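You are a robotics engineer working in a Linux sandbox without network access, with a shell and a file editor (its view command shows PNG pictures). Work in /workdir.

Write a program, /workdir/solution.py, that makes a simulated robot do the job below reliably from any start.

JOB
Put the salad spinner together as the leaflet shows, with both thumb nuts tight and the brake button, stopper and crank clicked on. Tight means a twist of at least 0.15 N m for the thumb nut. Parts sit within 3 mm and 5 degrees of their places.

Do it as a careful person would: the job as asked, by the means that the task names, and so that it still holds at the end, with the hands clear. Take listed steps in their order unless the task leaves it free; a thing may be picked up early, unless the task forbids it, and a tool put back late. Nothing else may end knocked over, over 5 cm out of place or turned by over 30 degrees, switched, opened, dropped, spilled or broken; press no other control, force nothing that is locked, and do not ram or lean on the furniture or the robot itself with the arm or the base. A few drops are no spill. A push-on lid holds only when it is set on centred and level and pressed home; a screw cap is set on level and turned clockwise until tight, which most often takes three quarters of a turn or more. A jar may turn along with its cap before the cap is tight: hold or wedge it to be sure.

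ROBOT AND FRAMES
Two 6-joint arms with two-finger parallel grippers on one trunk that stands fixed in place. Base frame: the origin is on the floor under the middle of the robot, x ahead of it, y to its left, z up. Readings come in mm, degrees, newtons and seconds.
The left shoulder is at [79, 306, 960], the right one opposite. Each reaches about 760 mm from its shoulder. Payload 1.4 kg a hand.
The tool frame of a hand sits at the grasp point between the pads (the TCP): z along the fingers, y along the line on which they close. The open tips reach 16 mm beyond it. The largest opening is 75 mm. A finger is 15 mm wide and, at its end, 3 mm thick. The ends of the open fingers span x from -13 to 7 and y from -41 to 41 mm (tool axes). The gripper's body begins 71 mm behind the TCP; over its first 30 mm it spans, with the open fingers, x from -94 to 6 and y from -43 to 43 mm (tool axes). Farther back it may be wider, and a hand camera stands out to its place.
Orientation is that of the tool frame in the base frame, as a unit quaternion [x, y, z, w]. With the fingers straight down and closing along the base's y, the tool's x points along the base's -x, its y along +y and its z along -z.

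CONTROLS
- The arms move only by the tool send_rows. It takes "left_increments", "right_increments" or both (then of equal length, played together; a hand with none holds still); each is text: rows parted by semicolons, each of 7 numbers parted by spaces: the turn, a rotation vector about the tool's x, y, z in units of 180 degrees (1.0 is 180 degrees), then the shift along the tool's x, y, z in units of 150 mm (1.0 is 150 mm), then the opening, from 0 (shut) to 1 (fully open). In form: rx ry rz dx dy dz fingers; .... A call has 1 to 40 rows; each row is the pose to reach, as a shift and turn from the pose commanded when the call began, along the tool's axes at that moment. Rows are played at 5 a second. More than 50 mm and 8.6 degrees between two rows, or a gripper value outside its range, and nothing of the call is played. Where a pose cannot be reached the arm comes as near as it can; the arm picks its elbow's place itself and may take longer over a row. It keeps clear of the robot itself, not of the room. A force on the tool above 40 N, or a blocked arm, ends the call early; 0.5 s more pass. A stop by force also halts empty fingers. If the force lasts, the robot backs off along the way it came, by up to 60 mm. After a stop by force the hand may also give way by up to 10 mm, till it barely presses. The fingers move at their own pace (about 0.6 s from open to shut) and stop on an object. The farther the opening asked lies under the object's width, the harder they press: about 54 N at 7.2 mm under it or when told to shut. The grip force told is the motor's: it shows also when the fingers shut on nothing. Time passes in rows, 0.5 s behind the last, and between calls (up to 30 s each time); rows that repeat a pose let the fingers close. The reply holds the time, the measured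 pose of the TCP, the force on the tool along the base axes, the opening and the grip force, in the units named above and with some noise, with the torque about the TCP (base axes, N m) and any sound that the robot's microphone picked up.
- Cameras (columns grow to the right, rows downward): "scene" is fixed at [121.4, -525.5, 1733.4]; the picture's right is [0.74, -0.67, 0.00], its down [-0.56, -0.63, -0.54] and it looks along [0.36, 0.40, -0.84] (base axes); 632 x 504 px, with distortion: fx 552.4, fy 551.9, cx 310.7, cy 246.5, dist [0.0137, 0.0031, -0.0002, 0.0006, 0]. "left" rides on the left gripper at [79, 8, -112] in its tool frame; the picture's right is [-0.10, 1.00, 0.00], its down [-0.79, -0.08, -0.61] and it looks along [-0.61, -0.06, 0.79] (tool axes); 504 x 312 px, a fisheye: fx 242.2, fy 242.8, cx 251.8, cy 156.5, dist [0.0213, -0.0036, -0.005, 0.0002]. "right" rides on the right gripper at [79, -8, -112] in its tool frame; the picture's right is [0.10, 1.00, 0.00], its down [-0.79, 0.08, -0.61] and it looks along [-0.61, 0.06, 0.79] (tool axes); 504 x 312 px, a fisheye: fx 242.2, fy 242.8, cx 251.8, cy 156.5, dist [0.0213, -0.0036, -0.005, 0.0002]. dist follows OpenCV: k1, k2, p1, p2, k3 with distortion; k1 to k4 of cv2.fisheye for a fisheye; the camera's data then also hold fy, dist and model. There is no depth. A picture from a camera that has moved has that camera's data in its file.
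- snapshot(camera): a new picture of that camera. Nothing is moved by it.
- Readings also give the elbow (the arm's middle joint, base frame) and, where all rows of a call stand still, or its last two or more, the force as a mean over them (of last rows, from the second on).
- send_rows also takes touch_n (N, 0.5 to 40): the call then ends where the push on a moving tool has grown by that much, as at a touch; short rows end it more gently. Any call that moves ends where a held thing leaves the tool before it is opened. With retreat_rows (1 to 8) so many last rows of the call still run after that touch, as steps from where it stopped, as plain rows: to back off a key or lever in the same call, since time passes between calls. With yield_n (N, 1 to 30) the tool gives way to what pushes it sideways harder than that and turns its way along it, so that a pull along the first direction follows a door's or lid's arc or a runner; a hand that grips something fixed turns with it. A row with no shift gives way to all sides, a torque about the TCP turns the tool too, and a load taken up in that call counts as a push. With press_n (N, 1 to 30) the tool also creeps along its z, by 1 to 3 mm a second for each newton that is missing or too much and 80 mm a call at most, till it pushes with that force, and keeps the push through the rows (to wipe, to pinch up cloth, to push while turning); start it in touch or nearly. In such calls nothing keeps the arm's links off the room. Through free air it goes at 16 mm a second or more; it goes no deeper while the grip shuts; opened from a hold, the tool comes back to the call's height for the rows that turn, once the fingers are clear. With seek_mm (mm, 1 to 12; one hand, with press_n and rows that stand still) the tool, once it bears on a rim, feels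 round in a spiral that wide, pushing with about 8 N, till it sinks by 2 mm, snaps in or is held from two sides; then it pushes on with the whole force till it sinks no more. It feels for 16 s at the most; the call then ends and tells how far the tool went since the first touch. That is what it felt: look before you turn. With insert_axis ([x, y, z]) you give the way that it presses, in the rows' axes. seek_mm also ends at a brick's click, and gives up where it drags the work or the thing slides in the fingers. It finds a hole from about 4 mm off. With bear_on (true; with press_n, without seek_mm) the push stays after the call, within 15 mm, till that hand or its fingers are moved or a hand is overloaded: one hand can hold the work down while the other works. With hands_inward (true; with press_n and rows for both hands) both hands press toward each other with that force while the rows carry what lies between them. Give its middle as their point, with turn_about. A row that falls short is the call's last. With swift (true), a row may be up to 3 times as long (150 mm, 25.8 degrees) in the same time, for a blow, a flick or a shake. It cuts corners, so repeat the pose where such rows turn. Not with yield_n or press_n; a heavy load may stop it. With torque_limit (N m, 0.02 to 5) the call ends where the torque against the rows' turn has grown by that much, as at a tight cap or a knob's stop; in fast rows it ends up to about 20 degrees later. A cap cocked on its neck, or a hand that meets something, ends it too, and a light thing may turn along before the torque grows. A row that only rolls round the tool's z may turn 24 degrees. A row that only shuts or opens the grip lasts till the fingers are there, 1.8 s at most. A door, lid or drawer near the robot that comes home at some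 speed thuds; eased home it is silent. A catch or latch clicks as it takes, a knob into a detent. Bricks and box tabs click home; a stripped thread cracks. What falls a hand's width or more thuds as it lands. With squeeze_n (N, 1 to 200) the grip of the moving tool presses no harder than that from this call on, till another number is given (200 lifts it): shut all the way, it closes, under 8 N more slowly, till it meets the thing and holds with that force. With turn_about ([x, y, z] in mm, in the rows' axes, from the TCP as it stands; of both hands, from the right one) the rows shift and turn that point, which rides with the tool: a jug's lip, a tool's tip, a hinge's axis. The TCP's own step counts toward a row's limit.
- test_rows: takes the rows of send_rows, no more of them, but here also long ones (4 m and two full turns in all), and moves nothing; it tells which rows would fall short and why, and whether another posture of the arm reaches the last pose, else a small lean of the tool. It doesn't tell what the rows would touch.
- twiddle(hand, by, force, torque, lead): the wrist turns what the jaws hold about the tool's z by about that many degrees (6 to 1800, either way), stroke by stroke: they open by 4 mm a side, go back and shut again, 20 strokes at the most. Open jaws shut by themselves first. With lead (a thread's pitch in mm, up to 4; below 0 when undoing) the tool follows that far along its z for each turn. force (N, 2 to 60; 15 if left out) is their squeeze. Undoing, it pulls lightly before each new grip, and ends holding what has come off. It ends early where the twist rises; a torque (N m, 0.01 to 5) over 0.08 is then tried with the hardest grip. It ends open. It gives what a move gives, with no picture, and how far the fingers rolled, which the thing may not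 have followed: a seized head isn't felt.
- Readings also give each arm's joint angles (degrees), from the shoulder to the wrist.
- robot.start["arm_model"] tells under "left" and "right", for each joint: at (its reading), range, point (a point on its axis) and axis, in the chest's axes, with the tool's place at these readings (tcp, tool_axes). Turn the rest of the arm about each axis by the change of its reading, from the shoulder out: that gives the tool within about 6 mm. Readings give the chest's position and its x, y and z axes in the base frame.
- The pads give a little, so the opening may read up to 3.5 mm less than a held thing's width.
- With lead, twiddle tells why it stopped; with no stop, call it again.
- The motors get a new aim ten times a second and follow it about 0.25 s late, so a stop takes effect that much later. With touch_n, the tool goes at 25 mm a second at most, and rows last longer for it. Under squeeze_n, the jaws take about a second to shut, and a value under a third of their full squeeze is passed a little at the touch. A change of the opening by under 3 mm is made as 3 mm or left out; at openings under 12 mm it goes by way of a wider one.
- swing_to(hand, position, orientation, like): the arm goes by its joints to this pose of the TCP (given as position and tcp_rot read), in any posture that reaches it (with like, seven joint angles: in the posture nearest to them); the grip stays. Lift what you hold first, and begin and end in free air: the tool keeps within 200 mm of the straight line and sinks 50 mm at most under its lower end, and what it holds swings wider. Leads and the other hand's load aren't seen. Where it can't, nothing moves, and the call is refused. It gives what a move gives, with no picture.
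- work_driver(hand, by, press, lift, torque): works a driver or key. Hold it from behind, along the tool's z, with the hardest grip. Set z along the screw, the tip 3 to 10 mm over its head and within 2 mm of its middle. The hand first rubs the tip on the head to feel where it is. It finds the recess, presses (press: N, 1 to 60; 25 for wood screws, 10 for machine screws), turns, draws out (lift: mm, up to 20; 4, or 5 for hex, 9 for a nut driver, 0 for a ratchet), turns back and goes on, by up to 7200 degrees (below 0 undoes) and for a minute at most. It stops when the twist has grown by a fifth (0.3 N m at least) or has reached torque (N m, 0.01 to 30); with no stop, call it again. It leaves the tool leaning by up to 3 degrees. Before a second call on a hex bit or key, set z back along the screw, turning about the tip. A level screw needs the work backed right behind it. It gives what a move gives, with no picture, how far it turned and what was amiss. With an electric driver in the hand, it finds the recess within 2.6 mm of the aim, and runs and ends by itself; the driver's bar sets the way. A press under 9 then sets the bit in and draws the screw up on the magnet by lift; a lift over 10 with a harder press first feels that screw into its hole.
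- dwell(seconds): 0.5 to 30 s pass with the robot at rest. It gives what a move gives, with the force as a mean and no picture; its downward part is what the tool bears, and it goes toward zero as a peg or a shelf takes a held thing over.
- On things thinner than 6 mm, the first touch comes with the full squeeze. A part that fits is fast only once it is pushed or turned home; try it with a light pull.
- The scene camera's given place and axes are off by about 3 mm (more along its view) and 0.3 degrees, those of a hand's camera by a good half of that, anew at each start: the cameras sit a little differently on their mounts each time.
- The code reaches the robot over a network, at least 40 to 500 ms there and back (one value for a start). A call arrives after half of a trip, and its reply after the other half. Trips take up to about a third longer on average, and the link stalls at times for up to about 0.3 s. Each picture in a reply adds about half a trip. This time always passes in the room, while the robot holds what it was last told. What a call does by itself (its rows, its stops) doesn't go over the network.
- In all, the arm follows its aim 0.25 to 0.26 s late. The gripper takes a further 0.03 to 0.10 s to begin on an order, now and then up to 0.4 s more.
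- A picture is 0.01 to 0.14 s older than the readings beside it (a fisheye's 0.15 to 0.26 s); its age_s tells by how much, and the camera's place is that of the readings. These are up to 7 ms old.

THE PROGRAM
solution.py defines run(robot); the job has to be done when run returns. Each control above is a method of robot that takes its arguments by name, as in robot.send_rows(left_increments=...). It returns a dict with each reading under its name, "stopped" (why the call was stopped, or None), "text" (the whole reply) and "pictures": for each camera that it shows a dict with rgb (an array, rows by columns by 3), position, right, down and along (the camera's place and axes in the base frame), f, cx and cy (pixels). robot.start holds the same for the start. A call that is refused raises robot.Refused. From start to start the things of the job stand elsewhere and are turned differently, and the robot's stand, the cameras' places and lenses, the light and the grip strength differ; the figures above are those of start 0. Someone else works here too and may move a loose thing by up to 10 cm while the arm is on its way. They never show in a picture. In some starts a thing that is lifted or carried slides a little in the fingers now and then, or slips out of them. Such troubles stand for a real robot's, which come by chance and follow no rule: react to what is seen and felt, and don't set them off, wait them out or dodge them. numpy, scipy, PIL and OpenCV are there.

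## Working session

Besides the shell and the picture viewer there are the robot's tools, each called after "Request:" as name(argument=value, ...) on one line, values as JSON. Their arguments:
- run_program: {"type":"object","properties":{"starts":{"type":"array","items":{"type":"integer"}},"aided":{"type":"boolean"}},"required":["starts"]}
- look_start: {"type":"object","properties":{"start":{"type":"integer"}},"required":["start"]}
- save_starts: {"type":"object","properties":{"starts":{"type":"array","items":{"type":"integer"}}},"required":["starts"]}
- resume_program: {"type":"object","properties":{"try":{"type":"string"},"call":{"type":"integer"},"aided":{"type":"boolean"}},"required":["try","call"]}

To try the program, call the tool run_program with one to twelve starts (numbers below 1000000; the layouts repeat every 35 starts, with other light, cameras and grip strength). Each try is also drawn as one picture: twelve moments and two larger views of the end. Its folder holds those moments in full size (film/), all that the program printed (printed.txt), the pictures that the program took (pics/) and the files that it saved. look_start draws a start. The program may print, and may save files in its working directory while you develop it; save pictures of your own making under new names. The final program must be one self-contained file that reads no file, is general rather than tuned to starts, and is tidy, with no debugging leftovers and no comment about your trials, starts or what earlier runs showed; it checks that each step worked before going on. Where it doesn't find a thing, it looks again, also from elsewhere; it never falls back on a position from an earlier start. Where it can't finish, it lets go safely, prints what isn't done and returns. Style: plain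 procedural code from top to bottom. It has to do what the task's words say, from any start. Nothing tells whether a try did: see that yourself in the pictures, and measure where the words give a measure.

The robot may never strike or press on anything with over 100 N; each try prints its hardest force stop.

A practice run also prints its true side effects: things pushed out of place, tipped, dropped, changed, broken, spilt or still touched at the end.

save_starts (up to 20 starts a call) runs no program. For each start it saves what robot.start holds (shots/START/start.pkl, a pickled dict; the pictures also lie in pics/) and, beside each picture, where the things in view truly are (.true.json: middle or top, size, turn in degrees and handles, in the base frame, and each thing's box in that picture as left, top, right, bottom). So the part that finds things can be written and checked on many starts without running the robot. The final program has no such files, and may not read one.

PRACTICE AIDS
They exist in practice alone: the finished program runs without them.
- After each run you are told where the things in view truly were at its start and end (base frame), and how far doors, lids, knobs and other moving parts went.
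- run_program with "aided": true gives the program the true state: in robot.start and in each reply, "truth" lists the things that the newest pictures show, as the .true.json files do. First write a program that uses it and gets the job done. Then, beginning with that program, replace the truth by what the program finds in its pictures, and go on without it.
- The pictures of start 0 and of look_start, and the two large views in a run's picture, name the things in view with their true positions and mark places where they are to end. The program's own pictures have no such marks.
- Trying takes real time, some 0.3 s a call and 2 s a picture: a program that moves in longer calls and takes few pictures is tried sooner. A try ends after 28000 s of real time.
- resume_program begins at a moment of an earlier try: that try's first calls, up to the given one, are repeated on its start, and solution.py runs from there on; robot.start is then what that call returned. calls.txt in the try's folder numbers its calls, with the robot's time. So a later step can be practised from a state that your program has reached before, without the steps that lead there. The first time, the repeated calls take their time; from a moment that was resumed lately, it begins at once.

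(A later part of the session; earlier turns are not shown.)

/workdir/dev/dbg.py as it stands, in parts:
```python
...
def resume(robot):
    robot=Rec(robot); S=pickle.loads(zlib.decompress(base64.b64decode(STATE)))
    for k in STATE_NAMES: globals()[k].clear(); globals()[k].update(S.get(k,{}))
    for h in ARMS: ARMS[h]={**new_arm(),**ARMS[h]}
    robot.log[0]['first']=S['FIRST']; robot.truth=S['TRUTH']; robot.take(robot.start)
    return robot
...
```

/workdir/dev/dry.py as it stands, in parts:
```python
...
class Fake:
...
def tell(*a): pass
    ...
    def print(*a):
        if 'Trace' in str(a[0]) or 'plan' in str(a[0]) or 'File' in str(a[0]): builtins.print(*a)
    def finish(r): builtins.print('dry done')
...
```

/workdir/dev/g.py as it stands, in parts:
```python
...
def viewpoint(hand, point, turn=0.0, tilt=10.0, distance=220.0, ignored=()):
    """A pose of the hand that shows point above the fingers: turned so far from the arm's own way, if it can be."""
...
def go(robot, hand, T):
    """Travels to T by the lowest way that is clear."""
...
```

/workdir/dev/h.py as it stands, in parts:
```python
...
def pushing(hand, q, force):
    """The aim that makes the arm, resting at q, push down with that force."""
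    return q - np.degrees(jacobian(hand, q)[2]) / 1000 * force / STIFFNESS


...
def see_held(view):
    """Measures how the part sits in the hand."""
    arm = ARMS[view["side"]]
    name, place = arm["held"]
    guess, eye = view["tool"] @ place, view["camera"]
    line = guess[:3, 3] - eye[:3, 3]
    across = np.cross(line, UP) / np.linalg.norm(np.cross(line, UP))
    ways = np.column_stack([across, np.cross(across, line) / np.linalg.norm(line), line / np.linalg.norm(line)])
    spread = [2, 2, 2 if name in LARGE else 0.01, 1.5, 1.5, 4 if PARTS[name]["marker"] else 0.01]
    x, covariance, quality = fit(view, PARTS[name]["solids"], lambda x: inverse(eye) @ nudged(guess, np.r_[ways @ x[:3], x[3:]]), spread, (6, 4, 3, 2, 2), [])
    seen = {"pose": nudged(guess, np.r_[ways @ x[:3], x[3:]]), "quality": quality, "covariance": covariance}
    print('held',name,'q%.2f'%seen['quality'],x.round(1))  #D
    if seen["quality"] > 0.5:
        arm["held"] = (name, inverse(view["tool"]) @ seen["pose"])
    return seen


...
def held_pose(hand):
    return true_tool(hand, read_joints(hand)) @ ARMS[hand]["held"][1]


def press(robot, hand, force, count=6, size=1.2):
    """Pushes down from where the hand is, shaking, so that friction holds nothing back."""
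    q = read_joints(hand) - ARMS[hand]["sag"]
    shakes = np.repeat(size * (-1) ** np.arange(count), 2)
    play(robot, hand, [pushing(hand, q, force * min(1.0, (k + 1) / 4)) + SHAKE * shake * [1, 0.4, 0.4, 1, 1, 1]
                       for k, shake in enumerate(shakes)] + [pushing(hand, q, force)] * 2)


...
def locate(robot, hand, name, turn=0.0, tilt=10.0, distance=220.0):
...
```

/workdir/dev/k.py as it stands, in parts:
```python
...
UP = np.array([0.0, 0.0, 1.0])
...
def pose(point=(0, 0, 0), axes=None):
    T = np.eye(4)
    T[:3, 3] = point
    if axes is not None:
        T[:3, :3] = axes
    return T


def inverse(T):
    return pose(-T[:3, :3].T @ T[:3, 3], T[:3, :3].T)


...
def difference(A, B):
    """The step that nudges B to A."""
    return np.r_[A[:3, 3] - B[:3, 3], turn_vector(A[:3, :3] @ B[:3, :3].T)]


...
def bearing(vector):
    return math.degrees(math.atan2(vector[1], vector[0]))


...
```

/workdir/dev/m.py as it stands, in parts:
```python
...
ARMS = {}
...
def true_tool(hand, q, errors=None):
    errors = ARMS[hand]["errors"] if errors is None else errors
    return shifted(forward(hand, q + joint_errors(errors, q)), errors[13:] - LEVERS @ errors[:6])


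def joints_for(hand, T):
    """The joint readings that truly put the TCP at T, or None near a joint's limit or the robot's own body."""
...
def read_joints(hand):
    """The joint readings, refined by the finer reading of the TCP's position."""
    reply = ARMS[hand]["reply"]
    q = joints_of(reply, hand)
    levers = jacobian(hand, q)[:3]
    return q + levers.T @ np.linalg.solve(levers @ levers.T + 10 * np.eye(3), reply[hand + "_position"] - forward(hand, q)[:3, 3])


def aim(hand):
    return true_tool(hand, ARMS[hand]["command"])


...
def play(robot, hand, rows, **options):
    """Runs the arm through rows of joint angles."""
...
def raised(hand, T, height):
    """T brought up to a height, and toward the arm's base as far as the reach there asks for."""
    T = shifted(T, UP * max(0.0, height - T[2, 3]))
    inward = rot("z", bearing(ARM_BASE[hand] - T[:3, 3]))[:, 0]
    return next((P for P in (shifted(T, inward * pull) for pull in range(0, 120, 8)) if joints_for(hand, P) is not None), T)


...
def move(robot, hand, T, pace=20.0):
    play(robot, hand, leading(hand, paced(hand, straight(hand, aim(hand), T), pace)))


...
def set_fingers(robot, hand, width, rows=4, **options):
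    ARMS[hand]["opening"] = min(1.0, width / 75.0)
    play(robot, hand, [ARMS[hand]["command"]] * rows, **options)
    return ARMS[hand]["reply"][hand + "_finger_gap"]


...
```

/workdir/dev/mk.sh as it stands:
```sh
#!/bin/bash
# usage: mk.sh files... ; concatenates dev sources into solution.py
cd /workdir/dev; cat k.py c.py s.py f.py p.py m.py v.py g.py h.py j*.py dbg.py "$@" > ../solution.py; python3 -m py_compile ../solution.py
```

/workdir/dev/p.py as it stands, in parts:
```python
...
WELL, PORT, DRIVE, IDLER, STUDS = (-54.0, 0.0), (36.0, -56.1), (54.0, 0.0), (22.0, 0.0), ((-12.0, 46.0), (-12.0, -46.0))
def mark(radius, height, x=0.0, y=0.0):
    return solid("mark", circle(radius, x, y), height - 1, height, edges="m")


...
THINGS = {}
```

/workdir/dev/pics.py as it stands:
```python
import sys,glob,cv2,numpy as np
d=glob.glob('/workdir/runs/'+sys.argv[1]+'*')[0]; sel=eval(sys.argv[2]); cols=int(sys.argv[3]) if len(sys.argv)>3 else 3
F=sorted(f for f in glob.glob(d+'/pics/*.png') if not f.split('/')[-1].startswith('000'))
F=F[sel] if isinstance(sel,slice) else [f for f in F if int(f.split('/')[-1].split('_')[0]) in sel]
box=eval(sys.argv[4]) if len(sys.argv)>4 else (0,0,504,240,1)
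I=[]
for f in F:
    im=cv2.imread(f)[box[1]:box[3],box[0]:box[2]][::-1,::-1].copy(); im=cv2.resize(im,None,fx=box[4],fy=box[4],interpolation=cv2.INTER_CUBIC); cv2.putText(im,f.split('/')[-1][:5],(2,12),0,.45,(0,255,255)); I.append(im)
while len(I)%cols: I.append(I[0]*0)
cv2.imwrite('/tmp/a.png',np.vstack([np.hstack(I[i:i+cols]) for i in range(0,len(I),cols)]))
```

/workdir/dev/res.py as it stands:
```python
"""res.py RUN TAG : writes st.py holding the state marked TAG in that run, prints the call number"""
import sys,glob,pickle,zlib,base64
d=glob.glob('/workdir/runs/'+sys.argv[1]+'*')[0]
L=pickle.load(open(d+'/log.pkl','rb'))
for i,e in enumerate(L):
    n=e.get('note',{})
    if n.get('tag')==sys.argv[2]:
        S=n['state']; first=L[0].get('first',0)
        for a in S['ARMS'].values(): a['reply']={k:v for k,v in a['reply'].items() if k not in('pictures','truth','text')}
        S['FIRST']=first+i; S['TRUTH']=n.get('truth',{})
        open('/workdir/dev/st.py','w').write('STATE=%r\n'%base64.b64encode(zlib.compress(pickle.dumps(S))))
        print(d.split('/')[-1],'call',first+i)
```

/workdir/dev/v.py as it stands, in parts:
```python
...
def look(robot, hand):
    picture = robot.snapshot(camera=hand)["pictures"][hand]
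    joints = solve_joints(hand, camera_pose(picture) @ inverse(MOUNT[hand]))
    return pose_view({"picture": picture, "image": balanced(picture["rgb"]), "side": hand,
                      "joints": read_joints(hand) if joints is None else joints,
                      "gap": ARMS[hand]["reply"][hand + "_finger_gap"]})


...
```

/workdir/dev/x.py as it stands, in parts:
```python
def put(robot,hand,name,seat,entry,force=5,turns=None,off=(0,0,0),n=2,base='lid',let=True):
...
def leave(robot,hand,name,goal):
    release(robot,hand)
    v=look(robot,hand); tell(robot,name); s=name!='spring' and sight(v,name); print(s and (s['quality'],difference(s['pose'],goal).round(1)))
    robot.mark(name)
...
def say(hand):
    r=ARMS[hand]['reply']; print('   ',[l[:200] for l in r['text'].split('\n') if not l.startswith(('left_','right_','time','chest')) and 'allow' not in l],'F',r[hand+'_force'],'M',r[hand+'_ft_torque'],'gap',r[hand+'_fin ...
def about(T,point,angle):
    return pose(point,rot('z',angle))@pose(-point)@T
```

Request:
resume_program(try="019_start33", call=225, aided=true)

```text
start 33: the program ran to its end; ended at 1202 s after 192 calls; force stops 0; side effects: none; picture: runs/025_start33/film.png
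truly, at the start (base frame, mm): spinner bowl middle [386.0, -59.0, 790.0], turned -95.0 degrees; spinner basket middle [460.0, 267.0, 792.0], turned -91.0 degrees; spinner lid middle [449.0, -284.0, 758.0], turned -85.0 degrees; yellow pinion middle [335.0, 304.0, 755.0], turned -91.0 degrees; blue idler gear middle [334.0, 234.0, 755.0], turned -91.0 degrees; white drive gear middle [332.0, 149.0, 766.0], turned -91.0 degrees; gear cover middle [458.0, 125.0, 753.0], turned -91.0 degrees; brake spring middle [257.0, -209.0, 753.0], turned -109.0 degrees; thumb nut middle [445.0, -431.0, 758.0], turned -85.0 degrees; thumb nut middle [387.0, -435.0, 758.0], turned -85.0 degrees; crank wheel middle [518.0, -424.0, 761.0], turned -85.0 degrees; brake button middle [325.0, -345.0, 754.0], turned -85.0 degrees; rinse stopper middle [330.0, -402.0, 754.0], turned -85.0 degrees; second spinner tray middle [425.0, -332.0, 747.0], turned -85.0 degrees; first spinner tray middle [413.0, 208.0, 748.0], turned -91.0 degrees
truly, at the end (base frame, mm): spinner bowl middle [453.0, -69.0, 790.0], turned -105.0 degrees; spinner basket middle [459.0, -71.0, 798.0], turned -132.0 degrees; spinner lid middle [453.0, -70.0, 838.0], turned -106.0 degrees; white drive gear middle [444.0, -124.0, 850.0], turned -125.0 degrees; gear cover middle [451.0, -98.0, 843.0], turned -106.0 degrees; brake spring middle [257.0, -209.0, 753.0], turned -109.0 degrees; thumb nut middle [445.0, -431.0, 758.0], turned -85.0 degrees; thumb nut middle [418.0, -48.0, 853.0], turned -99.0 degrees; crank wheel middle [518.0, -424.0, 761.0], turned -85.0 degrees; brake button middle [325.0, -345.0, 754.0], turned -85.0 degrees; rinse stopper middle [330.0, -402.0, 754.0], turned -85.0 degrees; first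 spinner tray middle [414.0, 208.0, 748.0], turned -91.0 degrees; salad spinner leaflet middle [742.0, -30.0, 873.0], turned -83.0 degrees; second spinner tray middle [425.0, -332.0, 747.0], turned -85.0 degrees; green napkin middle [571.0, 508.0, 757.0], its own corners [[652.0, 569.0, 741.0], [596.0, 468.0, 741.0], [578.0, 362.0, 741.0], [459.0, 589.0, 741.0]], 40% lying open
== nut call 417 t 1202.0
```

```bash
cd /workdir/dev; grep -v arrive ../runs/025_start33/out.txt | tail -75 | cut -c1-250
```

```text
9 planned 180 turned -180 centre [0.1 0.3] dz -2.4
    [] F [3.3, 1.0, 6.9] M [-0.06, 0.13, 0.05] gap 24.0 z 875.3
  true nutB [413.0, -52.0, 854.0] yaw -38.0 tilt 0 [840.0, 868.0]
  true bowl [453.0, -68.0, 790.0] yaw -95.0 tilt 0 [740.0, 841.0]
== s10 call 318 t 854.7
10 planned 180 turned -179 centre [0.4 0. ] dz -2.5
    [] F [1.8, 0.8, 5.4] M [0.15, -0.14, 0.02] gap 24.0 z 876.2
  true nutB [414.0, -51.0, 853.0] yaw 143.0 tilt 0 [839.0, 867.0]
  true bowl [453.0, -68.0, 790.0] yaw -95.0 tilt 0 [740.0, 841.0]
== s11 call 326 t 883.3
11 planned 180 turned -180 centre [-0.5 -0.2] dz -2.8
    [] F [2.4, 1.2, 5.9] M [0.08, -0.08, 0.07] gap 24.0 z 873.7
  true nutB [413.0, -52.0, 853.0] yaw -36.0 tilt 0 [839.0, 867.0]
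  true bowl [453.0, -68.0, 790.0] yaw -96.0 tilt 0 [740.0, 841.0]
== s12 call 334 t 913.7
12 planned 180 turned -179 centre [ 0.2 -0.7] dz -7.7
    [] F [3.4, 1.1, 4.6] M [-0.02, 0.01, 0.19] gap 23.8 z 869.8
  true nutB [415.0, -51.0, 853.0] yaw -69.0 tilt 0 [839.0, 867.0]
  true bowl [453.0, -68.0, 790.0] yaw -96.0 tilt 0 [740.0, 841.0]
== s13 call 341 t 937.5
13 planned 180 turned -179 centre [0.8 0.2] dz -7.0
    [] F [2.3, 2.0, 4.1] M [-0.02, 0.05, 0.21] gap 23.8 z 870.1
  true nutB [416.0, -51.0, 853.0] yaw -73.0 tilt 0 [839.0, 867.0]
  true bowl [453.0, -67.0, 790.0] yaw -97.0 tilt 0 [740.0, 841.0]
== s14 call 348 t 961.4
14 planned 180 turned -178 centre [0.4 0.2] dz -8.1
    [] F [2.7, 1.6, 3.1] M [0.04, 0.01, 0.25] gap 24.0 z 870.1
  true nutB [416.0, -50.0, 853.0] yaw -76.0 tilt 0 [839.0, 867.0]
  true bowl [453.0, -67.0, 790.0] yaw -98.0 tilt 0 [740.0, 841.0]
== s15 call 355 t 985.6
15 planned 180 turned -178 centre [0.7 0.3] dz -8.0
    [] F [2.3, 1.9, 4.2] M [0.0, 0.01, 0.27] gap 24.0 z 869.6
  true nutB [416.0, -50.0, 853.0] yaw -81.0 tilt 0 [839.0, 867.0]
  true bowl [453.0, -69.0, 790.0] yaw -100.0 tilt 0 [740.0, 841.0]
== s16 call 362 t 1012.0
16 planned 180 turned -178 centre [0.4 0.4] dz -7.2
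    [] F [1.9, 2.9, 4.2] M [0.0, -0.05, 0.26] gap 24.0 z 869.5
  true nutB [416.0, -50.0, 853.0] yaw -83.0 tilt 0 [839.0, 867.0]
  true bowl [453.0, -69.0, 790.0] yaw -100.0 tilt 0 [740.0, 841.0]
== s17 call 369 t 1035.8
17 planned 180 turned -178 centre [0.8 0.4] dz -7.0
    [] F [2.1, 2.6, 4.5] M [-0.03, -0.01, 0.28] gap 24.0 z 869.5
  true nutB [417.0, -49.0, 853.0] yaw -85.0 tilt 0 [839.0, 867.0]
  true bowl [453.0, -68.0, 790.0] yaw -101.0 tilt 0 [740.0, 841.0]
== s18 call 376 t 1059.7
18 planned 180 turned -178 centre [0.5 0.5] dz -7.8
    [] F [2.5, 0.9, 4.9] M [0.02, 0.0, 0.29] gap 23.8 z 869.9
  true nutB [417.0, -49.0, 853.0] yaw -89.0 tilt 0 [839.0, 867.0]
  true bowl [453.0, -69.0, 790.0] yaw -102.0 tilt 0 [740.0, 841.0]
== s19 call 383 t 1087.7
19 planned 180 turned -178 centre [0.8 0.6] dz -7.6
    [] F [2.3, 2.1, 4.5] M [0.02, -0.02, 0.22] gap 23.8 z 869.7
  true nutB [418.0, -49.0, 853.0] yaw -91.0 tilt 0 [839.0, 867.0]
  true bowl [453.0, -69.0, 790.0] yaw -103.0 tilt 0 [740.0, 841.0]
== s20 call 390 t 1111.5
20 planned 180 turned -178 centre [0.7 0.6] dz -7.9
    [] F [2.5, 2.9, 4.4] M [0.02, -0.03, 0.24] gap 23.8 z 869.7
  true nutB [418.0, -48.0, 853.0] yaw -93.0 tilt 0 [839.0, 867.0]
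  true bowl [453.0, -69.0, 790.0] yaw -103.0 tilt 0 [740.0, 841.0]
== s21 call 397 t 1135.3
21 planned 180 turned -179 centre [0.8 0.4] dz -8.3
    [] F [2.7, 1.8, 2.3] M [0.05, 0.03, 0.22] gap 23.8 z 870.6
  true nutB [418.0, -48.0, 853.0] yaw -94.0 tilt 0 [839.0, 867.0]
  true bowl [453.0, -69.0, 790.0] yaw -104.0 tilt 0 [740.0, 841.0]
== s22 call 404 t 1159.1
22 planned 180 turned -178 centre [0.7 0.5] dz -6.9
    [] F [2.2, 2.0, 5.0] M [-0.01, 0.0, 0.22] gap 24.0 z 869.6
  true nutB [418.0, -48.0, 853.0] yaw -96.0 tilt 0 [839.0, 867.0]
  true bowl [453.0, -69.0, 790.0] yaw -104.0 tilt 0 [740.0, 841.0]
== s23 call 411 t 1183.0
23 planned 180 turned -178 centre [0.1 1.1] dz -6.3
    [] F [2.8, 3.1, 5.4] M [-0.04, 0.0, 0.28] gap 24.0 z 869.7
  true nutB [418.0, -48.0, 853.0] yaw -99.0 tilt 0 [839.0, 867.0]
  true bowl [453.0, -69.0, 790.0] yaw -105.0 tilt 0 [740.0, 841.0]
== nut call 417 t 1202.0
```

```bash
cd /workdir/dev; python3 res.py 025 s12; cat > r2.py <<'EOF'
def run(robot):
    robot = resume(robot)
    try:
        hand='right'; arm=ARMS[hand]
        centre=true_tool(hand,read_joints(hand))[:3,3]
        set_fingers(robot,hand,0,5,squeeze_n=200)
        T=true_tool(hand,read_joints(hand))
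        for a in range(0,130,5):
            q=joints_for(hand,about(T,centre,-a))-arm['sag']
            play(robot,hand,[pushing(hand,q,12)]*3)
            r=arm['reply']; v=look(robot,hand); t=robot.truth
            print(a,'turned %.1f'%bearing((true_tool(hand,read_joints(hand))@inverse(T))[:3,0]),'lag',(read_joints(hand)-q).round(1),'nut',t['nutB']['yaw'],t['nutB']['centre'],'lid',t['spinner lid']['yaw'],t['spinner lid']['centre'],t['spinner lid'].get('tilt')); say(hand)
        play(robot, hand, [read_joints(hand) - arm["sag"]] * 2)
        set_fingers(robot,hand,36,3); look(robot,hand); tell(robot,'nutB','bowl')
        move(robot,hand,raised(hand,aim(hand),aim(hand)[2,3]+50)); robot.mark('nut')
    except Exception:
        print(traceback.format_exc()[-700:])
    finish(robot)
EOF
./mk.sh st.py x.py r2.py
```

```text
025_start33 call 334
```

Request:
resume_program(try="025_start33", call=334, aided=true)

```text
start 33: the program ran to its end; ended at 954 s after 57 calls; force stops 0; side effects: none; picture: runs/026_start33/film.png
truly, at the start (base frame, mm): spinner bowl middle [386.0, -59.0, 790.0], turned -95.0 degrees; spinner basket middle [460.0, 267.0, 792.0], turned -91.0 degrees; spinner lid middle [449.0, -284.0, 758.0], turned -85.0 degrees; yellow pinion middle [335.0, 304.0, 755.0], turned -91.0 degrees; blue idler gear middle [334.0, 234.0, 755.0], turned -91.0 degrees; white drive gear middle [332.0, 149.0, 766.0], turned -91.0 degrees; gear cover middle [458.0, 125.0, 753.0], turned -91.0 degrees; brake spring middle [257.0, -209.0, 753.0], turned -109.0 degrees; thumb nut middle [445.0, -431.0, 758.0], turned -85.0 degrees; thumb nut middle [387.0, -435.0, 758.0], turned -85.0 degrees; crank wheel middle [518.0, -424.0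, 761.0], turned -85.0 degrees; brake button middle [325.0, -345.0, 754.0], turned -85.0 degrees; rinse stopper middle [330.0, -402.0, 754.0], turned -85.0 degrees; second spinner tray middle [425.0, -332.0, 747.0], turned -85.0 degrees; first spinner tray middle [413.0, 208.0, 748.0], turned -91.0 degrees
truly, at the end (base frame, mm): spinner bowl middle [407.0, -97.0, 790.0], turned -159.0 degrees; spinner basket middle [409.0, -103.0, 798.0], turned 173.0 degrees; spinner lid middle [406.0, -97.0, 838.0], turned -160.0 degrees; white drive gear middle [358.0, -121.0, 850.0], turned -179.0 degrees; gear cover middle [383.0, -111.0, 843.0], turned -160.0 degrees; brake spring middle [257.0, -209.0, 753.0], turned -109.0 degrees; thumb nut middle [445.0, -431.0, 758.0], turned -85.0 degrees; thumb nut middle [404.0, -55.0, 853.0], turned -146.0 degrees; crank wheel middle [518.0, -424.0, 761.0], turned -85.0 degrees; brake button middle [325.0, -345.0, 754.0], turned -85.0 degrees; rinse stopper middle [330.0, -402.0, 754.0], turned -85.0 degrees; first spinner tray middle [414.0, 208.0, 748.0], turned -91.0 degrees; second spinner tray middle [425.0, -332.0, 747.0], turned -85.0 degrees; salad spinner leaflet middle [742.0, -30.0, 873.0], turned -83.0 degrees; green napkin middle [571.0, 508.0, 757.0], its own corners [[652.0, 569.0, 741.0], [596.0, 468.0, 741.0], [578.0, 362.0, 741.0], [459.0, 589.0, 741.0]], 40% lying open
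== nut call 391 t 953.8
```

```bash
cd /workdir/dev; cat ../runs/026_start33/out.txt | cut -c1-250
```

```text
0 turned -0.0 lag [-0.   0.3  0.4 -0.1  0.3  0.1] nut -37.0 [413.0, -52.0, 853.0] lid -95.0 [451.0, -68.0, 838.0] 0
    [] F [2.0, 0.5, 10.6] M [-0.06, 0.13, 0.05] gap 23.5 z 874.6
5 turned -3.7 lag [-0.  -0.   1.  -0.3  0.2  1.4] nut -41.0 [413.0, -52.0, 853.0] lid -95.0 [451.0, -68.0, 838.0] 0
    [] F [-0.2, -1.4, 9.6] M [-0.03, 0.18, 0.08] gap 23.5 z 874.5
10 turned -8.8 lag [-0.  -0.1  1.1 -0.4  0.2  1.3] nut -46.0 [413.0, -52.0, 853.0] lid -95.0 [451.0, -68.0, 838.0] 0
    [] F [1.4, -0.4, 10.1] M [-0.14, 0.25, 0.07] gap 23.5 z 874.5
15 turned -13.3 lag [ 0.1 -0.3  1.4 -0.6  0.1  1.7] nut -50.0 [413.0, -52.0, 853.0] lid -96.0 [451.0, -68.0, 838.0] 0
    [] F [-0.3, -1.5, 8.6] M [-0.07, 0.24, 0.1] gap 23.5 z 874.4
20 turned -18.5 lag [ 0.   0.1  0.9 -0.1  0.1  1.6] nut -56.0 [413.0, -52.0, 853.0] lid -96.0 [451.0, -68.0, 838.0] 0
    [] F [-0.9, -2.6, 8.4] M [0.02, 0.11, 0.14] gap 23.5 z 874.2
25 turned -23.0 lag [ 0.1 -0.2  1.3 -0.4  0.   2. ] nut -60.0 [413.0, -52.0, 853.0] lid -96.0 [451.0, -68.0, 838.0] 0
    [] F [-0.1, -1.3, 9.1] M [-0.1, 0.21, 0.17] gap 23.5 z 874.2
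30 turned -27.6 lag [ 0.1 -0.   1.1 -0.1  0.   2.4] nut -65.0 [413.0, -52.0, 853.0] lid -97.0 [451.0, -69.0, 838.0] 0
    [] F [0.3, -2.3, 8.4] M [-0.01, 0.16, 0.24] gap 23.5 z 874.1
35 turned -33.1 lag [ 0.  -0.3  1.5 -0.5  0.   2. ] nut -70.0 [413.0, -53.0, 853.0] lid -101.0 [450.0, -73.0, 838.0] 0
    [] F [0.3, -1.9, 8.9] M [-0.05, 0.24, 0.2] gap 23.5 z 874.1
40 turned -37.7 lag [-0.  -0.1  1.2 -0.2 -0.   2.4] nut -74.0 [413.0, -54.0, 853.0] lid -104.0 [449.0, -75.0, 838.0] 0
    [] F [-1.3, -2.8, 9.2] M [-0.03, 0.15, 0.28] gap 23.5 z 873.8
45 turned -42.4 lag [-0.  -0.2  1.4 -0.1 -0.   2.7] nut -79.0 [413.0, -55.0, 853.0] lid -107.0 [447.0, -78.0, 838.0] 0
    [] F [-1.8, -2.9, 9.3] M [0.1, 0.18, 0.29] gap 23.5 z 873.8
50 turned -47.1 lag [-0.  -0.   1.1  0.   0.   3. ] nut -84.0 [413.0, -55.0, 853.0] lid -108.0 [447.0, -79.0, 838.0] 0
    [] F [-0.9, -2.1, 8.5] M [-0.06, 0.19, 0.28] gap 23.5 z 873.8
55 turned -53.0 lag [-0.  -0.3  1.7 -0.3 -0.2  2.2] nut -90.0 [413.0, -56.0, 853.0] lid -114.0 [444.0, -83.0, 838.0] 0
    [] F [-0.6, -2.6, 9.1] M [0.04, 0.28, 0.21] gap 23.5 z 873.7
60 turned -57.8 lag [-0.  -0.3  1.6 -0.1 -0.1  2.4] nut -94.0 [413.0, -57.0, 853.0] lid -118.0 [442.0, -86.0, 838.0] 0
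    [] F [-1.2, -3.3, 9.4] M [0.15, 0.19, 0.2] gap 23.5 z 873.6
65 turned -62.8 lag [-0.   0.   1.2  0.3 -0.4  2.4] nut -98.0 [412.0, -58.0, 853.0] lid -121.0 [440.0, -88.0, 838.0] 0
    [] F [0.5, -2.3, 8.4] M [0.08, 0.18, 0.31] gap 23.5 z 873.5
70 turned -67.2 lag [ 0.   0.   1.1  0.4 -0.5  2.9] nut -102.0 [412.0, -58.0, 853.0] lid -124.0 [438.0, -90.0, 838.0] 0
    [] F [-1.0, -2.9, 8.3] M [0.06, 0.14, 0.26] gap 23.5 z 873.4
75 turned -72.2 lag [ 0.1  0.2  0.9  0.4 -0.6  2.9] nut -102.0 [412.0, -58.0, 853.0] lid -124.0 [438.0, -90.0, 838.0] 0
    [] F [-1.3, -3.5, 8.7] M [0.03, 0.1, 0.29] gap 23.5 z 873.1
80 turned -76.9 lag [ 0.1  0.2  0.8  0.4 -0.6  3.1] nut -104.0 [412.0, -58.0, 853.0] lid -125.0 [438.0, -91.0, 838.0] 0
    [] F [-1.3, -1.5, 8.6] M [0.03, 0.12, 0.32] gap 23.3 z 873.3
85 turned -82.2 lag [ 0.1  0.3  0.8  0.5 -0.5  2.9] nut -108.0 [411.0, -59.0, 853.0] lid -128.0 [435.0, -92.0, 838.0] 0
    [] F [-1.2, -2.9, 9.4] M [0.14, 0.11, 0.32] gap 23.3 z 873.2
90 turned -87.7 lag [ 0.1  0.3  0.7  0.7 -0.5  2.3] nut -114.0 [410.0, -58.0, 853.0] lid -133.0 [431.0, -94.0, 838.0] 0
    [] F [-0.2, -1.1, 8.8] M [0.2, 0.05, 0.24] gap 23.3 z 873.3
95 turned -91.8 lag [ 0.1  0.4  0.5  0.9 -0.3  3.3] nut -117.0 [410.0, -58.0, 853.0] lid -136.0 [429.0, -95.0, 838.0] 0
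    [] F [-0.2, -1.7, 9.5] M [0.06, 0.12, 0.39] gap 23.3 z 873.2
100 turned -97.7 lag [ 0.1  0.6  0.2  1.3 -0.3  2.4] nut -123.0 [408.0, -57.0, 853.0] lid -141.0 [424.0, -96.0, 838.0] 0
    [] F [-0.3, -1.6, 9.2] M [0.1, 0.03, 0.25] gap 23.3 z 873.3
105 turned -101.9 lag [ 0.1  0.7  0.   1.4 -0.1  3.1] nut -127.0 [408.0, -57.0, 853.0] lid -144.0 [421.0, -97.0, 838.0] 0
    [] F [1.6, -1.0, 12.8] M [0.19, 0.07, 0.36] gap 23.3 z 873.3
110 turned -106.1 lag [ 0.2  0.8 -0.1  1.5  0.   3.8] nut -131.0 [407.0, -57.0, 853.0] lid -147.0 [418.0, -97.0, 838.0] 0
    [] F [2.7, 0.3, 12.3] M [0.14, 0.1, 0.41] gap 23.3 z 873.2
115 turned -111.6 lag [ 0.3  1.1 -0.4  1.9  0.2  3.3] nut -136.0 [406.0, -56.0, 853.0] lid -152.0 [414.0, -97.0, 838.0] 0
    [] F [1.9, 0.4, 13.1] M [0.17, 0.09, 0.41] gap 23.3 z 873.0
120 turned -116.8 lag [ 0.3  1.  -0.4  1.9  0.3  3. ] nut -141.0 [405.0, -56.0, 853.0] lid -156.0 [410.0, -97.0, 838.0] 0
    [] F [1.5, -0.3, 12.5] M [0.19, 0.02, 0.34] gap 23.3 z 873.1
125 turned -121.5 lag [ 0.3  0.9 -0.2  1.8  0.4  3.3] nut -146.0 [404.0, -55.0, 853.0] lid -160.0 [406.0, -97.0, 838.0] 0
    [] F [0.9, 0.0, 11.8] M [0.21, -0.02, 0.31] gap 23.3 z 873.1
  true nutB [404.0, -55.0, 853.0] yaw -146.0 tilt 0 [839.0, 867.0]
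  true bowl [407.0, -97.0, 790.0] yaw -159.0 tilt 0 [740.0, 841.0]
== nut call 391 t 953.8
```

```bash
cd /workdir/dev
python3 res.py 019_start33 cover; grep -A12 '"brake spring"' ../shots/33/pics/000_scene.true.json | tr -d '\n ' | cut -c1-400; echo; python3 - <<'EOF'
import json
for t in json.load(open('/workdir/shots/33/pics/000_scene.true.json')):
    print(t)
EOF
cat > r2.py <<'EOF'
def run(robot):
    robot = resume(robot)
    try:
        hand='right'; arm=ARMS[hand]
        for turn,tilt,d in ((0,10,220),(40,20,180),(-40,0,180)):
            go(robot,hand,viewpoint(hand,THINGS['spring'][:3,3]+UP*13,turn,tilt,d,['spring'])); look(robot,hand)
        tell(robot,'spring')
        locate(robot,hand,'lid',0,10,220)
        goal=put(robot,hand,'spring',pose(WELL+(0,)),19,force=3,let=True,n=2)
        locate(robot,hand,'lid',0,10,200)
        goal=put(robot,hand,'button',pose(WELL+(8,)),22,force=5,let=False,n=1)
        for f in (10,15,20,25,30):
            press(robot,hand,f,4); print('pressed',f,difference(held_pose(hand),goal).round(1)); say(hand); look(robot,hand); tell(robot,'button','spring','lid')
        leave(robot,hand,'button',goal)
    except Exception:
        print(traceback.format_exc()[-700:])
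    finish(robot)
EOF
./mk.sh st.py x.py r2.py; python3 dry.py st.py x.py r2.py
```

```text
019_start33 call 224
{"time_s":0.0,"things":[{"name":"spinnerbowl","centre":[386.0,-59.0,790.0],"size":[172.0,184.0,101.0],"yaw":-95.0,"tilt":0,"foot_top_z":[740.0,841.0],"box":[290,221,423,313]},{"name":"spinnerbasket","centre":[460.0,267.0,792.0],"size":[144.0,140.0,95.0],"yaw":-91.0,"tilt":0,"foot_top_z":[744.0,839.0],"box":[78,286,222,399]},{"name":"spinnerlid","centre":[449.0,-284.0,758.0],"size":[175.0,188.0,28.

time_s
things
plan spring cost 32.4 q [ 18.   4.  64. -80.  22.  64.] [ 36.  38. -10. -54.  -0.  -2.] tilt 24
plan button cost 1.0 q [-10.  14.  53. -85.   0.  -1.] [ 36.  47. -27. -38.   3.   8.] tilt 16
dry done
```

Request:
resume_program(try="019_start33", call=225, aided=true)

```text
start 33: the program ran to its end; ended at 564 s after 19 calls; force stops 0; side effects: spinner spring is still touched; picture: runs/027_start33/film.png
truly, at the start (base frame, mm): spinner bowl middle [386.0, -59.0, 790.0], turned -95.0 degrees; spinner basket middle [460.0, 267.0, 792.0], turned -91.0 degrees; spinner lid middle [449.0, -284.0, 758.0], turned -85.0 degrees; yellow pinion middle [335.0, 304.0, 755.0], turned -91.0 degrees; blue idler gear middle [334.0, 234.0, 755.0], turned -91.0 degrees; white drive gear middle [332.0, 149.0, 766.0], turned -91.0 degrees; gear cover middle [458.0, 125.0, 753.0], turned -91.0 degrees; brake spring middle [257.0, -209.0, 753.0], turned -109.0 degrees; thumb nut middle [445.0, -431.0, 758.0], turned -85.0 degrees; thumb nut middle [387.0, -435.0, 758.0], turned -85.0 degrees; crank wheel middle [518.0, -424.0, 761.0], turned -85.0 degrees; brake button middle [325.0, -345.0, 754.0], turned -85.0 degrees; rinse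 stopper middle [330.0, -402.0, 754.0], turned -85.0 degrees; second spinner tray middle [425.0, -332.0, 747.0], turned -85.0 degrees; first spinner tray middle [413.0, 208.0, 748.0], turned -91.0 degrees
truly, at the end (base frame, mm): spinner bowl middle [453.0, -68.0, 790.0], turned -95.0 degrees; spinner basket middle [459.0, -68.0, 798.0], turned -122.0 degrees; spinner lid middle [452.0, -67.0, 838.0], turned -95.0 degrees; white drive gear middle [453.0, -121.0, 850.0], turned -114.0 degrees; gear cover middle [456.0, -94.0, 843.0], turned -95.0 degrees; brake spring middle [259.0, -208.0, 804.0], turned -110.0 degrees; thumb nut middle [445.0, -431.0, 758.0], turned -85.0 degrees; thumb nut middle [387.0, -435.0, 758.0], turned -85.0 degrees; crank wheel middle [518.0, -424.0, 761.0], turned -85.0 degrees; brake button middle [325.0, -345.0, 754.0], turned -85.0 degrees; rinse stopper middle [330.0, -402.0, 754.0], turned -85.0 degrees; second spinner tray middle [425.0, -332.0, 747.0], turned -85.0 degrees; first spinner tray middle [414.0, 208.0, 748.0], turned -91.0 degrees; green napkin middle [571.0, 508.0, 757.0], its own corners [[652.0, 569.0, 741.0], [596.0, 468.0, 741.0], [578.0, 362.0, 741.0], [459.0, 589.0, 741.0]], 40% lying open
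ion.py", line 263, in visible_edges
    found = {key: np.concatenate(value) for key, value in found.items()}
                  ~~~~~~~~~~~~~~^^^^^^^
ValueError: need at least one array to concatenate
```

```bash
cd /workdir/dev; cat ../runs/027_start33/out.txt | cut -c1-250; python3 - <<'EOF'
import json
for t in json.load(open('/workdir/shots/33/pics/000_scene.true.json'))['things']:
    print({k:v for k,v in t.items() if k not in('box','centre','tilt')})
EOF
python3 pics.py 027 "slice(0,24)" 4 "(152,30,352,190,1.5)"
```

```text
  true spring [257.0, -209.0, 753.0] yaw -109.0 tilt 0 [740.0, 766.0]
locate lid q0.88 [-0.6  0.1  2.   0.9 -0.3 -0.7]
plan spring cost 32.4 q [ 18.   4.  64. -80.  22.  64.] [ 36.  38. -11. -53.  -1.  -3.] tilt 24
landed [-4.9 -2.5 -2.7 -0.8  0.9 -0.2]
  arrive [3.  0.6 1.8]
  arrive [ 1.3 -0.5  1. ]
  arrive [ 0.2 -0.3  0.8]
gap 11.3 moved [ 0.1 -0.2  0.6 -0.  -0.  -0.1]
^^^^^^^^^
  File "solution.py", line 992, in see_held
    x, covariance, quality = fit(view, PARTS[name]["solids"], lambda x: inverse(eye) @ nudged(guess, np.r_[ways @ x[:3], x[3:]]), spread, (6, 4, 3, 2, 2), [])
                             ~~~^^^^^^^^^^^^^^^^^^^^^^^^^^^^^^^^^^^^^^^^^^^^^^^^^^^^^^^^^^^^^^^^^^^^^^^^^^^^^^^^^^^^^^^^^^^^^^^^^^^^^^^^^^^^^^^^^^^^^^^^^^^^^^
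  File "solution.py", line 352, in fit
    edges = visible_edges(picture, solids, place(x), others + view["hand"])
  File "solution.py", line 263, in visible_edges
    found = {key: np.concatenate(value) for key, value in found.items()}
                  ~~~~~~~~~~~~~~^^^^^^^
ValueError: need at least one array to concatenate

{'name': 'spinner bowl', 'size': [172.0, 184.0, 101.0], 'yaw': -95.0, 'foot_top_z': [740.0, 841.0]}
{'name': 'spinner basket', 'size': [144.0, 140.0, 95.0], 'yaw': -91.0, 'foot_top_z': [744.0, 839.0]}
{'name': 'spinner lid', 'size': [175.0, 188.0, 28.0], 'yaw': -85.0, 'foot_top_z': [744.0, 772.0]}
{'name': 'yellow pinion', 'size': [20.0, 23.0, 10.0], 'yaw': -91.0, 'foot_top_z': [750.0, 760.0]}
{'name': 'blue idler gear', 'size': [19.0, 19.0, 10.0], 'yaw': -91.0, 'foot_top_z': [750.0, 760.0]}
{'name': 'white drive gear', 'size': [43.0, 43.0, 32.0], 'yaw': -91.0, 'foot_top_z': [750.0, 782.0]}
{'name': 'gear cover', 'size': [106.0, 112.0, 18.0], 'yaw': -91.0, 'foot_top_z': [744.0, 762.0]}
{'name': 'brake spring', 'size': [13.0, 13.0, 26.0], 'yaw': -109.0, 'foot_top_z': [740.0, 766.0]}
{'name': 'thumb nut', 'size': [25.0, 25.0, 28.0], 'yaw': -85.0, 'foot_top_z': [744.0, 772.0]}
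{'name': 'thumb nut', 'size': [25.0, 25.0, 28.0], 'yaw': -85.0, 'foot_top_z': [744.0, 772.0]}
{'name': 'crank wheel', 'size': [52.0, 52.0, 35.0], 'yaw': -85.0, 'foot_top_z': [744.0, 779.0]}
{'name': 'brake button', 'size': [28.0, 27.0, 21.0], 'yaw': -85.0, 'foot_top_z': [744.0, 765.0]}
{'name': 'rinse stopper', 'size': [22.0, 22.0, 20.0], 'yaw': -85.0, 'foot_top_z': [744.0, 764.0]}
{'name': 'second spinner tray', 'size': [290.0, 260.0, 15.0], 'yaw': -85.0, 'foot_top_z': [740.0, 755.0]}
{'name': 'first spinner tray', 'size': [290.0, 260.0, 16.0], 'yaw': -91.0, 'foot_top_z': [740.0, 756.0]}
```

View /tmp/a.png

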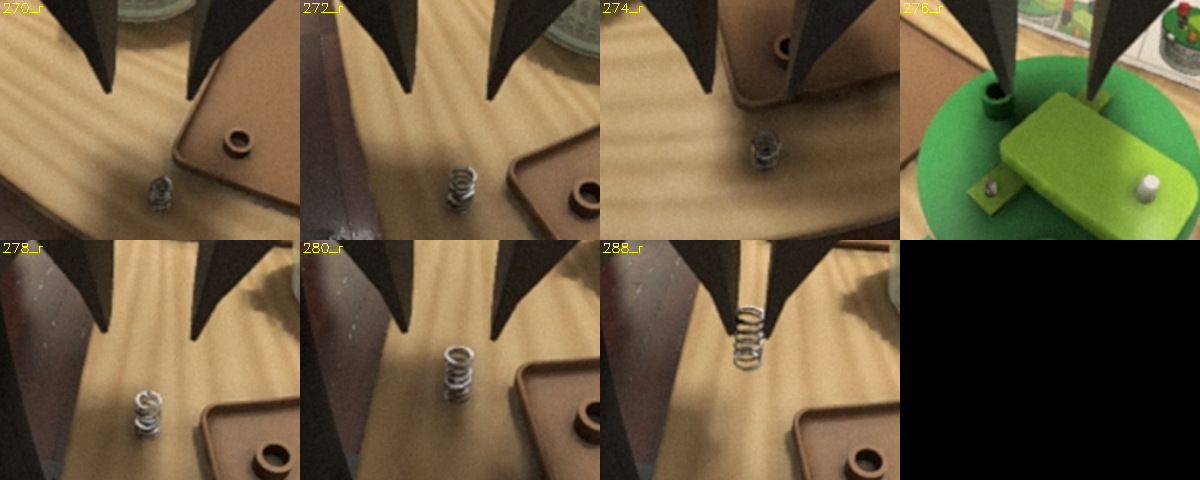

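```bash
cd /workdir/dev; python3 - <<'EOF'
s=open('h.py').read()
s=s.replace('''    name, place = arm["held"]
    guess, eye''','''    name, place = arm["held"]
    if name == "spring":
        return None
    guess, eye''')
open('h.py','w').write(s)
EOF
./mk.sh st.py x.py r2.py
```

```text
(no output)
```

Request:
resume_program(try="019_start33", call=225, aided=true)

```text
start 33: the program ran to its end; ended at 675 s after 73 calls; force stops 0; side effects: none; picture: runs/028_start33/film.png
truly, at the start (base frame, mm): spinner bowl middle [386.0, -59.0, 790.0], turned -95.0 degrees; spinner basket middle [460.0, 267.0, 792.0], turned -91.0 degrees; spinner lid middle [449.0, -284.0, 758.0], turned -85.0 degrees; yellow pinion middle [335.0, 304.0, 755.0], turned -91.0 degrees; blue idler gear middle [334.0, 234.0, 755.0], turned -91.0 degrees; white drive gear middle [332.0, 149.0, 766.0], turned -91.0 degrees; gear cover middle [458.0, 125.0, 753.0], turned -91.0 degrees; brake spring middle [257.0, -209.0, 753.0], turned -109.0 degrees; thumb nut middle [445.0, -431.0, 758.0], turned -85.0 degrees; thumb nut middle [387.0, -435.0, 758.0], turned -85.0 degrees; crank wheel middle [518.0, -424.0, 761.0], turned -85.0 degrees; brake button middle [325.0, -345.0, 754.0], turned -85.0 degrees; rinse stopper middle [330.0, -402.0, 754.0], turned -85.0 degrees; second spinner tray middle [425.0, -332.0, 747.0], turned -85.0 degrees; first spinner tray middle [413.0, 208.0, 748.0], turned -91.0 degrees
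truly, at the end (base frame, mm): spinner bowl middle [453.0, -68.0, 790.0], turned -95.0 degrees; spinner basket middle [459.0, -68.0, 798.0], turned -122.0 degrees; spinner lid middle [452.0, -68.0, 838.0], turned -95.0 degrees; white drive gear middle [454.0, -122.0, 850.0], turned -113.0 degrees; gear cover middle [456.0, -96.0, 843.0], turned -95.0 degrees; brake spring middle [462.0, -15.0, 847.0], turned -160.0 degrees; thumb nut middle [445.0, -431.0, 758.0], turned -85.0 degrees; thumb nut middle [387.0, -435.0, 758.0], turned -85.0 degrees; crank wheel middle [518.0, -424.0, 761.0], turned -85.0 degrees; brake button middle [458.0, -20.0, 857.0], turned -30.0 degrees; rinse stopper middle [330.0, -402.0, 754.0], turned -85.0 degrees; first spinner tray middle [414.0, 208.0, 748.0], turned -91.0 degrees; salad spinner leaflet middle [742.0, -30.0, 873.0], turned -83.0 degrees; second spinner tray middle [425.0, -332.0, 747.0], turned -85.0 degrees; green napkin middle [571.0, 508.0, 757.0], its own corners [[652.0, 569.0, 741.0], [596.0, 468.0, 741.0], [578.0, 362.0, 741.0], [459.0, 589.0, 741.0]], 40% lying open
== button call 297 t 675.1
```

```bash
cd /workdir/dev; cat ../runs/028_start33/out.txt | cut -c1-250; python3 pics.py 028 "slice(6,30)" 4 "(152,50,352,190,1.5)"
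```

```text
  true spring [257.0, -209.0, 753.0] yaw -109.0 tilt 0 [740.0, 766.0]
locate lid q0.91 [-0.5 -0.1  2.2  0.9 -0.3 -0.7]
plan spring cost 32.4 q [ 18.   4.  64. -80.  22.  64.] [ 36.  38. -11. -53.  -1.  -3.] tilt 24
landed [-3.9 -1.7 -2.2 -0.7  0.9 -0.1]
  arrive [3.1 0.7 2.1]
  arrive [ 1.6 -0.5  0.4]
  arrive [-0.7 -0.4  0.5]
gap 11.3 moved [-0.7 -0.3  0.4  0.  -0.  -0.1]
  true spring [259.0, -208.0, 804.0] yaw -109.0 tilt 1 [791.0, 817.0]
== spring held call 243 t 564.1
lid (0.9, array([-0.5,  1.8,  0.2,  0.2,  0.1, -0.6]))
lid (0.88, array([-0.8, -0.2,  0.2,  0.3, -0.2, -0.1]))
  arrive [ 0.4  0.5 -0.1]
  off [-0.45 -0.41] [-6.8 -0.4  0.6  0. ]
  off [0.24 0.35] [-6.6 -0.3  0.5  0. ]
  off [0.33 0.32] [-5.9 -0.2  0.5 -0.1]
  off [0.25 0.33] [-6.  -0.2  0.5 -0.1]
lowered [-1.1 -1.2 11.2 -0.9  0.6  0.1] [-1.6, -1.6, 0.5]
  true spring [463.0, -14.0, 859.0] yaw -160.0 tilt 1 [846.0, 873.0]
pressed [-1.5 -2.2  9.  -1.   0.7  0.1] [-0.7, 0.2, 0.0] []
pressed [-1.3 -2.4  7.6 -1.   0.7  0.2] [0.4, 1.0, 0.2] []
  true spring [462.0, -14.0, 847.0] yaw -160.0 tilt 0 [834.0, 860.0]
False
== spring call 260 t 603.8
locate lid q0.91 [ 0.6 -1.6  0.1 -0.1  0.2  0.9]
plan button cost 1.0 q [-10.  14.  53. -85.   0.  -1.] [ 36.  46. -27. -37.   3.   7.] tilt 16
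pick look button q0.84 [-0.5  0.5 -0.  -0.  -0.  -0. ]
pick look button q0.84 [-0.2  0.6 -0.  -0.  -0.   0. ]
landed [-4.9 -0.  -2.  -0.   0.9  0. ]
  arrive [0.  0.8 0.4]
gap 26.4 moved [-0.1  0.6  0.4  0.  -0.2 -0.1]
held button q0.86 [-0.7 -0.   0.  -0.3 -0.4 -0. ]
  true button [325.0, -345.0, 805.0] yaw -85.0 tilt 0 [794.0, 815.0]
== button held call 271 t 624.2
held button q0.54 [ 0.2 -0.2  0.  -0.1  0.  -0. ]
lid (0.74, array([ 0.2,  0.5,  0.3,  0.5,  0.3, -0.4]))
held button q0.56 [-0.1 -0.   0.  -0.   0.1  0. ]
lid (0.76, array([ 0. , -1.2,  0.5,  0.4, -0.2,  0.8]))
  arrive [-1.9 -0.8 -1.6]
  off [1.82 0.75] [-5.3 -0.2  0.4 -0.3]
  off [-0.49 -0.41] [-5.8 -0.5  0.9 -0. ]
  off [0.45 0.3 ] [-5.9 -0.3  0.7 -0. ]
  off [0.25 0.1 ] [-6.2 -0.3  0.8 -0.1]
lowered [-1.6 -1.2 15.1 -0.6  0.6  0. ] [-1.8, -1.3, 0.6]
  true button [462.0, -16.0, 869.0] yaw -30.0 tilt 1 [859.0, 880.0]
pressed [-5.1 -4.   8.5 -1.3  1.6  0.1] [-0.1, -0.6, 2.5] []
pressed 10 [-5.6 -3.8  7.2 -1.5  1.7  0.3]
    [] F [0.9, 0.3, 9.0] M [0.02, -0.1, 0.03] gap 26.4 z 882.8
  true button [459.0, -18.0, 863.0] yaw -29.0 tilt 2 [852.0, 874.0]
  true spring [462.0, -15.0, 847.0] yaw -162.0 tilt 1 [834.0, 860.0]
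  true lid [452.0, -67.0, 838.0] yaw -95.0 tilt 0 [824.0, 852.0]
pressed 15 [-6.3 -4.4  5.7 -1.8  1.8  0.3]
    [] F [-1.3, 0.8, 12.8] M [0.03, -0.16, 0.03] gap 26.4 z 881.3
  true button [458.0, -18.0, 863.0] yaw -29.0 tilt 1 [852.0, 873.0]
  true spring [462.0, -15.0, 847.0] yaw -162.0 tilt 1 [834.0, 860.0]
  true lid [452.0, -67.0, 838.0] yaw -95.0 tilt 0 [824.0, 852.0]
pressed 20 [-7.  -4.4  4.6 -1.9  1.9  0.4]
    [] F [-0.5, -0.1, 19.9] M [0.01, -0.22, -0.01] gap 26.4 z 880.1
  true button [458.0, -19.0, 862.0] yaw -29.0 tilt 1 [852.0, 873.0]
  true spring [462.0, -15.0, 847.0] yaw -162.0 tilt 1 [834.0, 860.0]
  true lid [452.0, -67.0, 838.0] yaw -95.0 tilt 0 [824.0, 852.0]
pressed 25 [-9.  -6.2  1.6 -2.4  2.5  0.4]
    [] F [-1.1, 0.5, 22.7] M [0.01, -0.29, 0.01] gap 26.4 z 877.0
  true button [458.0, -19.0, 862.0] yaw -28.0 tilt 1 [852.0, 873.0]
  true spring [462.0, -15.0, 847.0] yaw -162.0 tilt 1 [834.0, 860.0]
  true lid [452.0, -67.0, 838.0] yaw -95.0 tilt 0 [824.0, 852.0]
pressed 30 [-15.1 -11.4 -10.1  -4.    4.1   0.4]
    [] F [0.7, 0.9, 26.5] M [0.22, -0.16, 0.03] gap 26.4 z 865.0
  true button [457.0, -20.0, 856.0] yaw -31.0 tilt 41 [837.0, 875.0]
  true spring [462.0, -15.0, 847.0] yaw -162.0 tilt 11 [833.0, 862.0]
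  true lid [452.0, -68.0, 838.0] yaw -95.0 tilt 0 [824.0, 852.0]
  true button [458.0, -20.0, 857.0] yaw -30.0 tilt 36 [839.0, 875.0]
None
== button call 297 t 675.1
```

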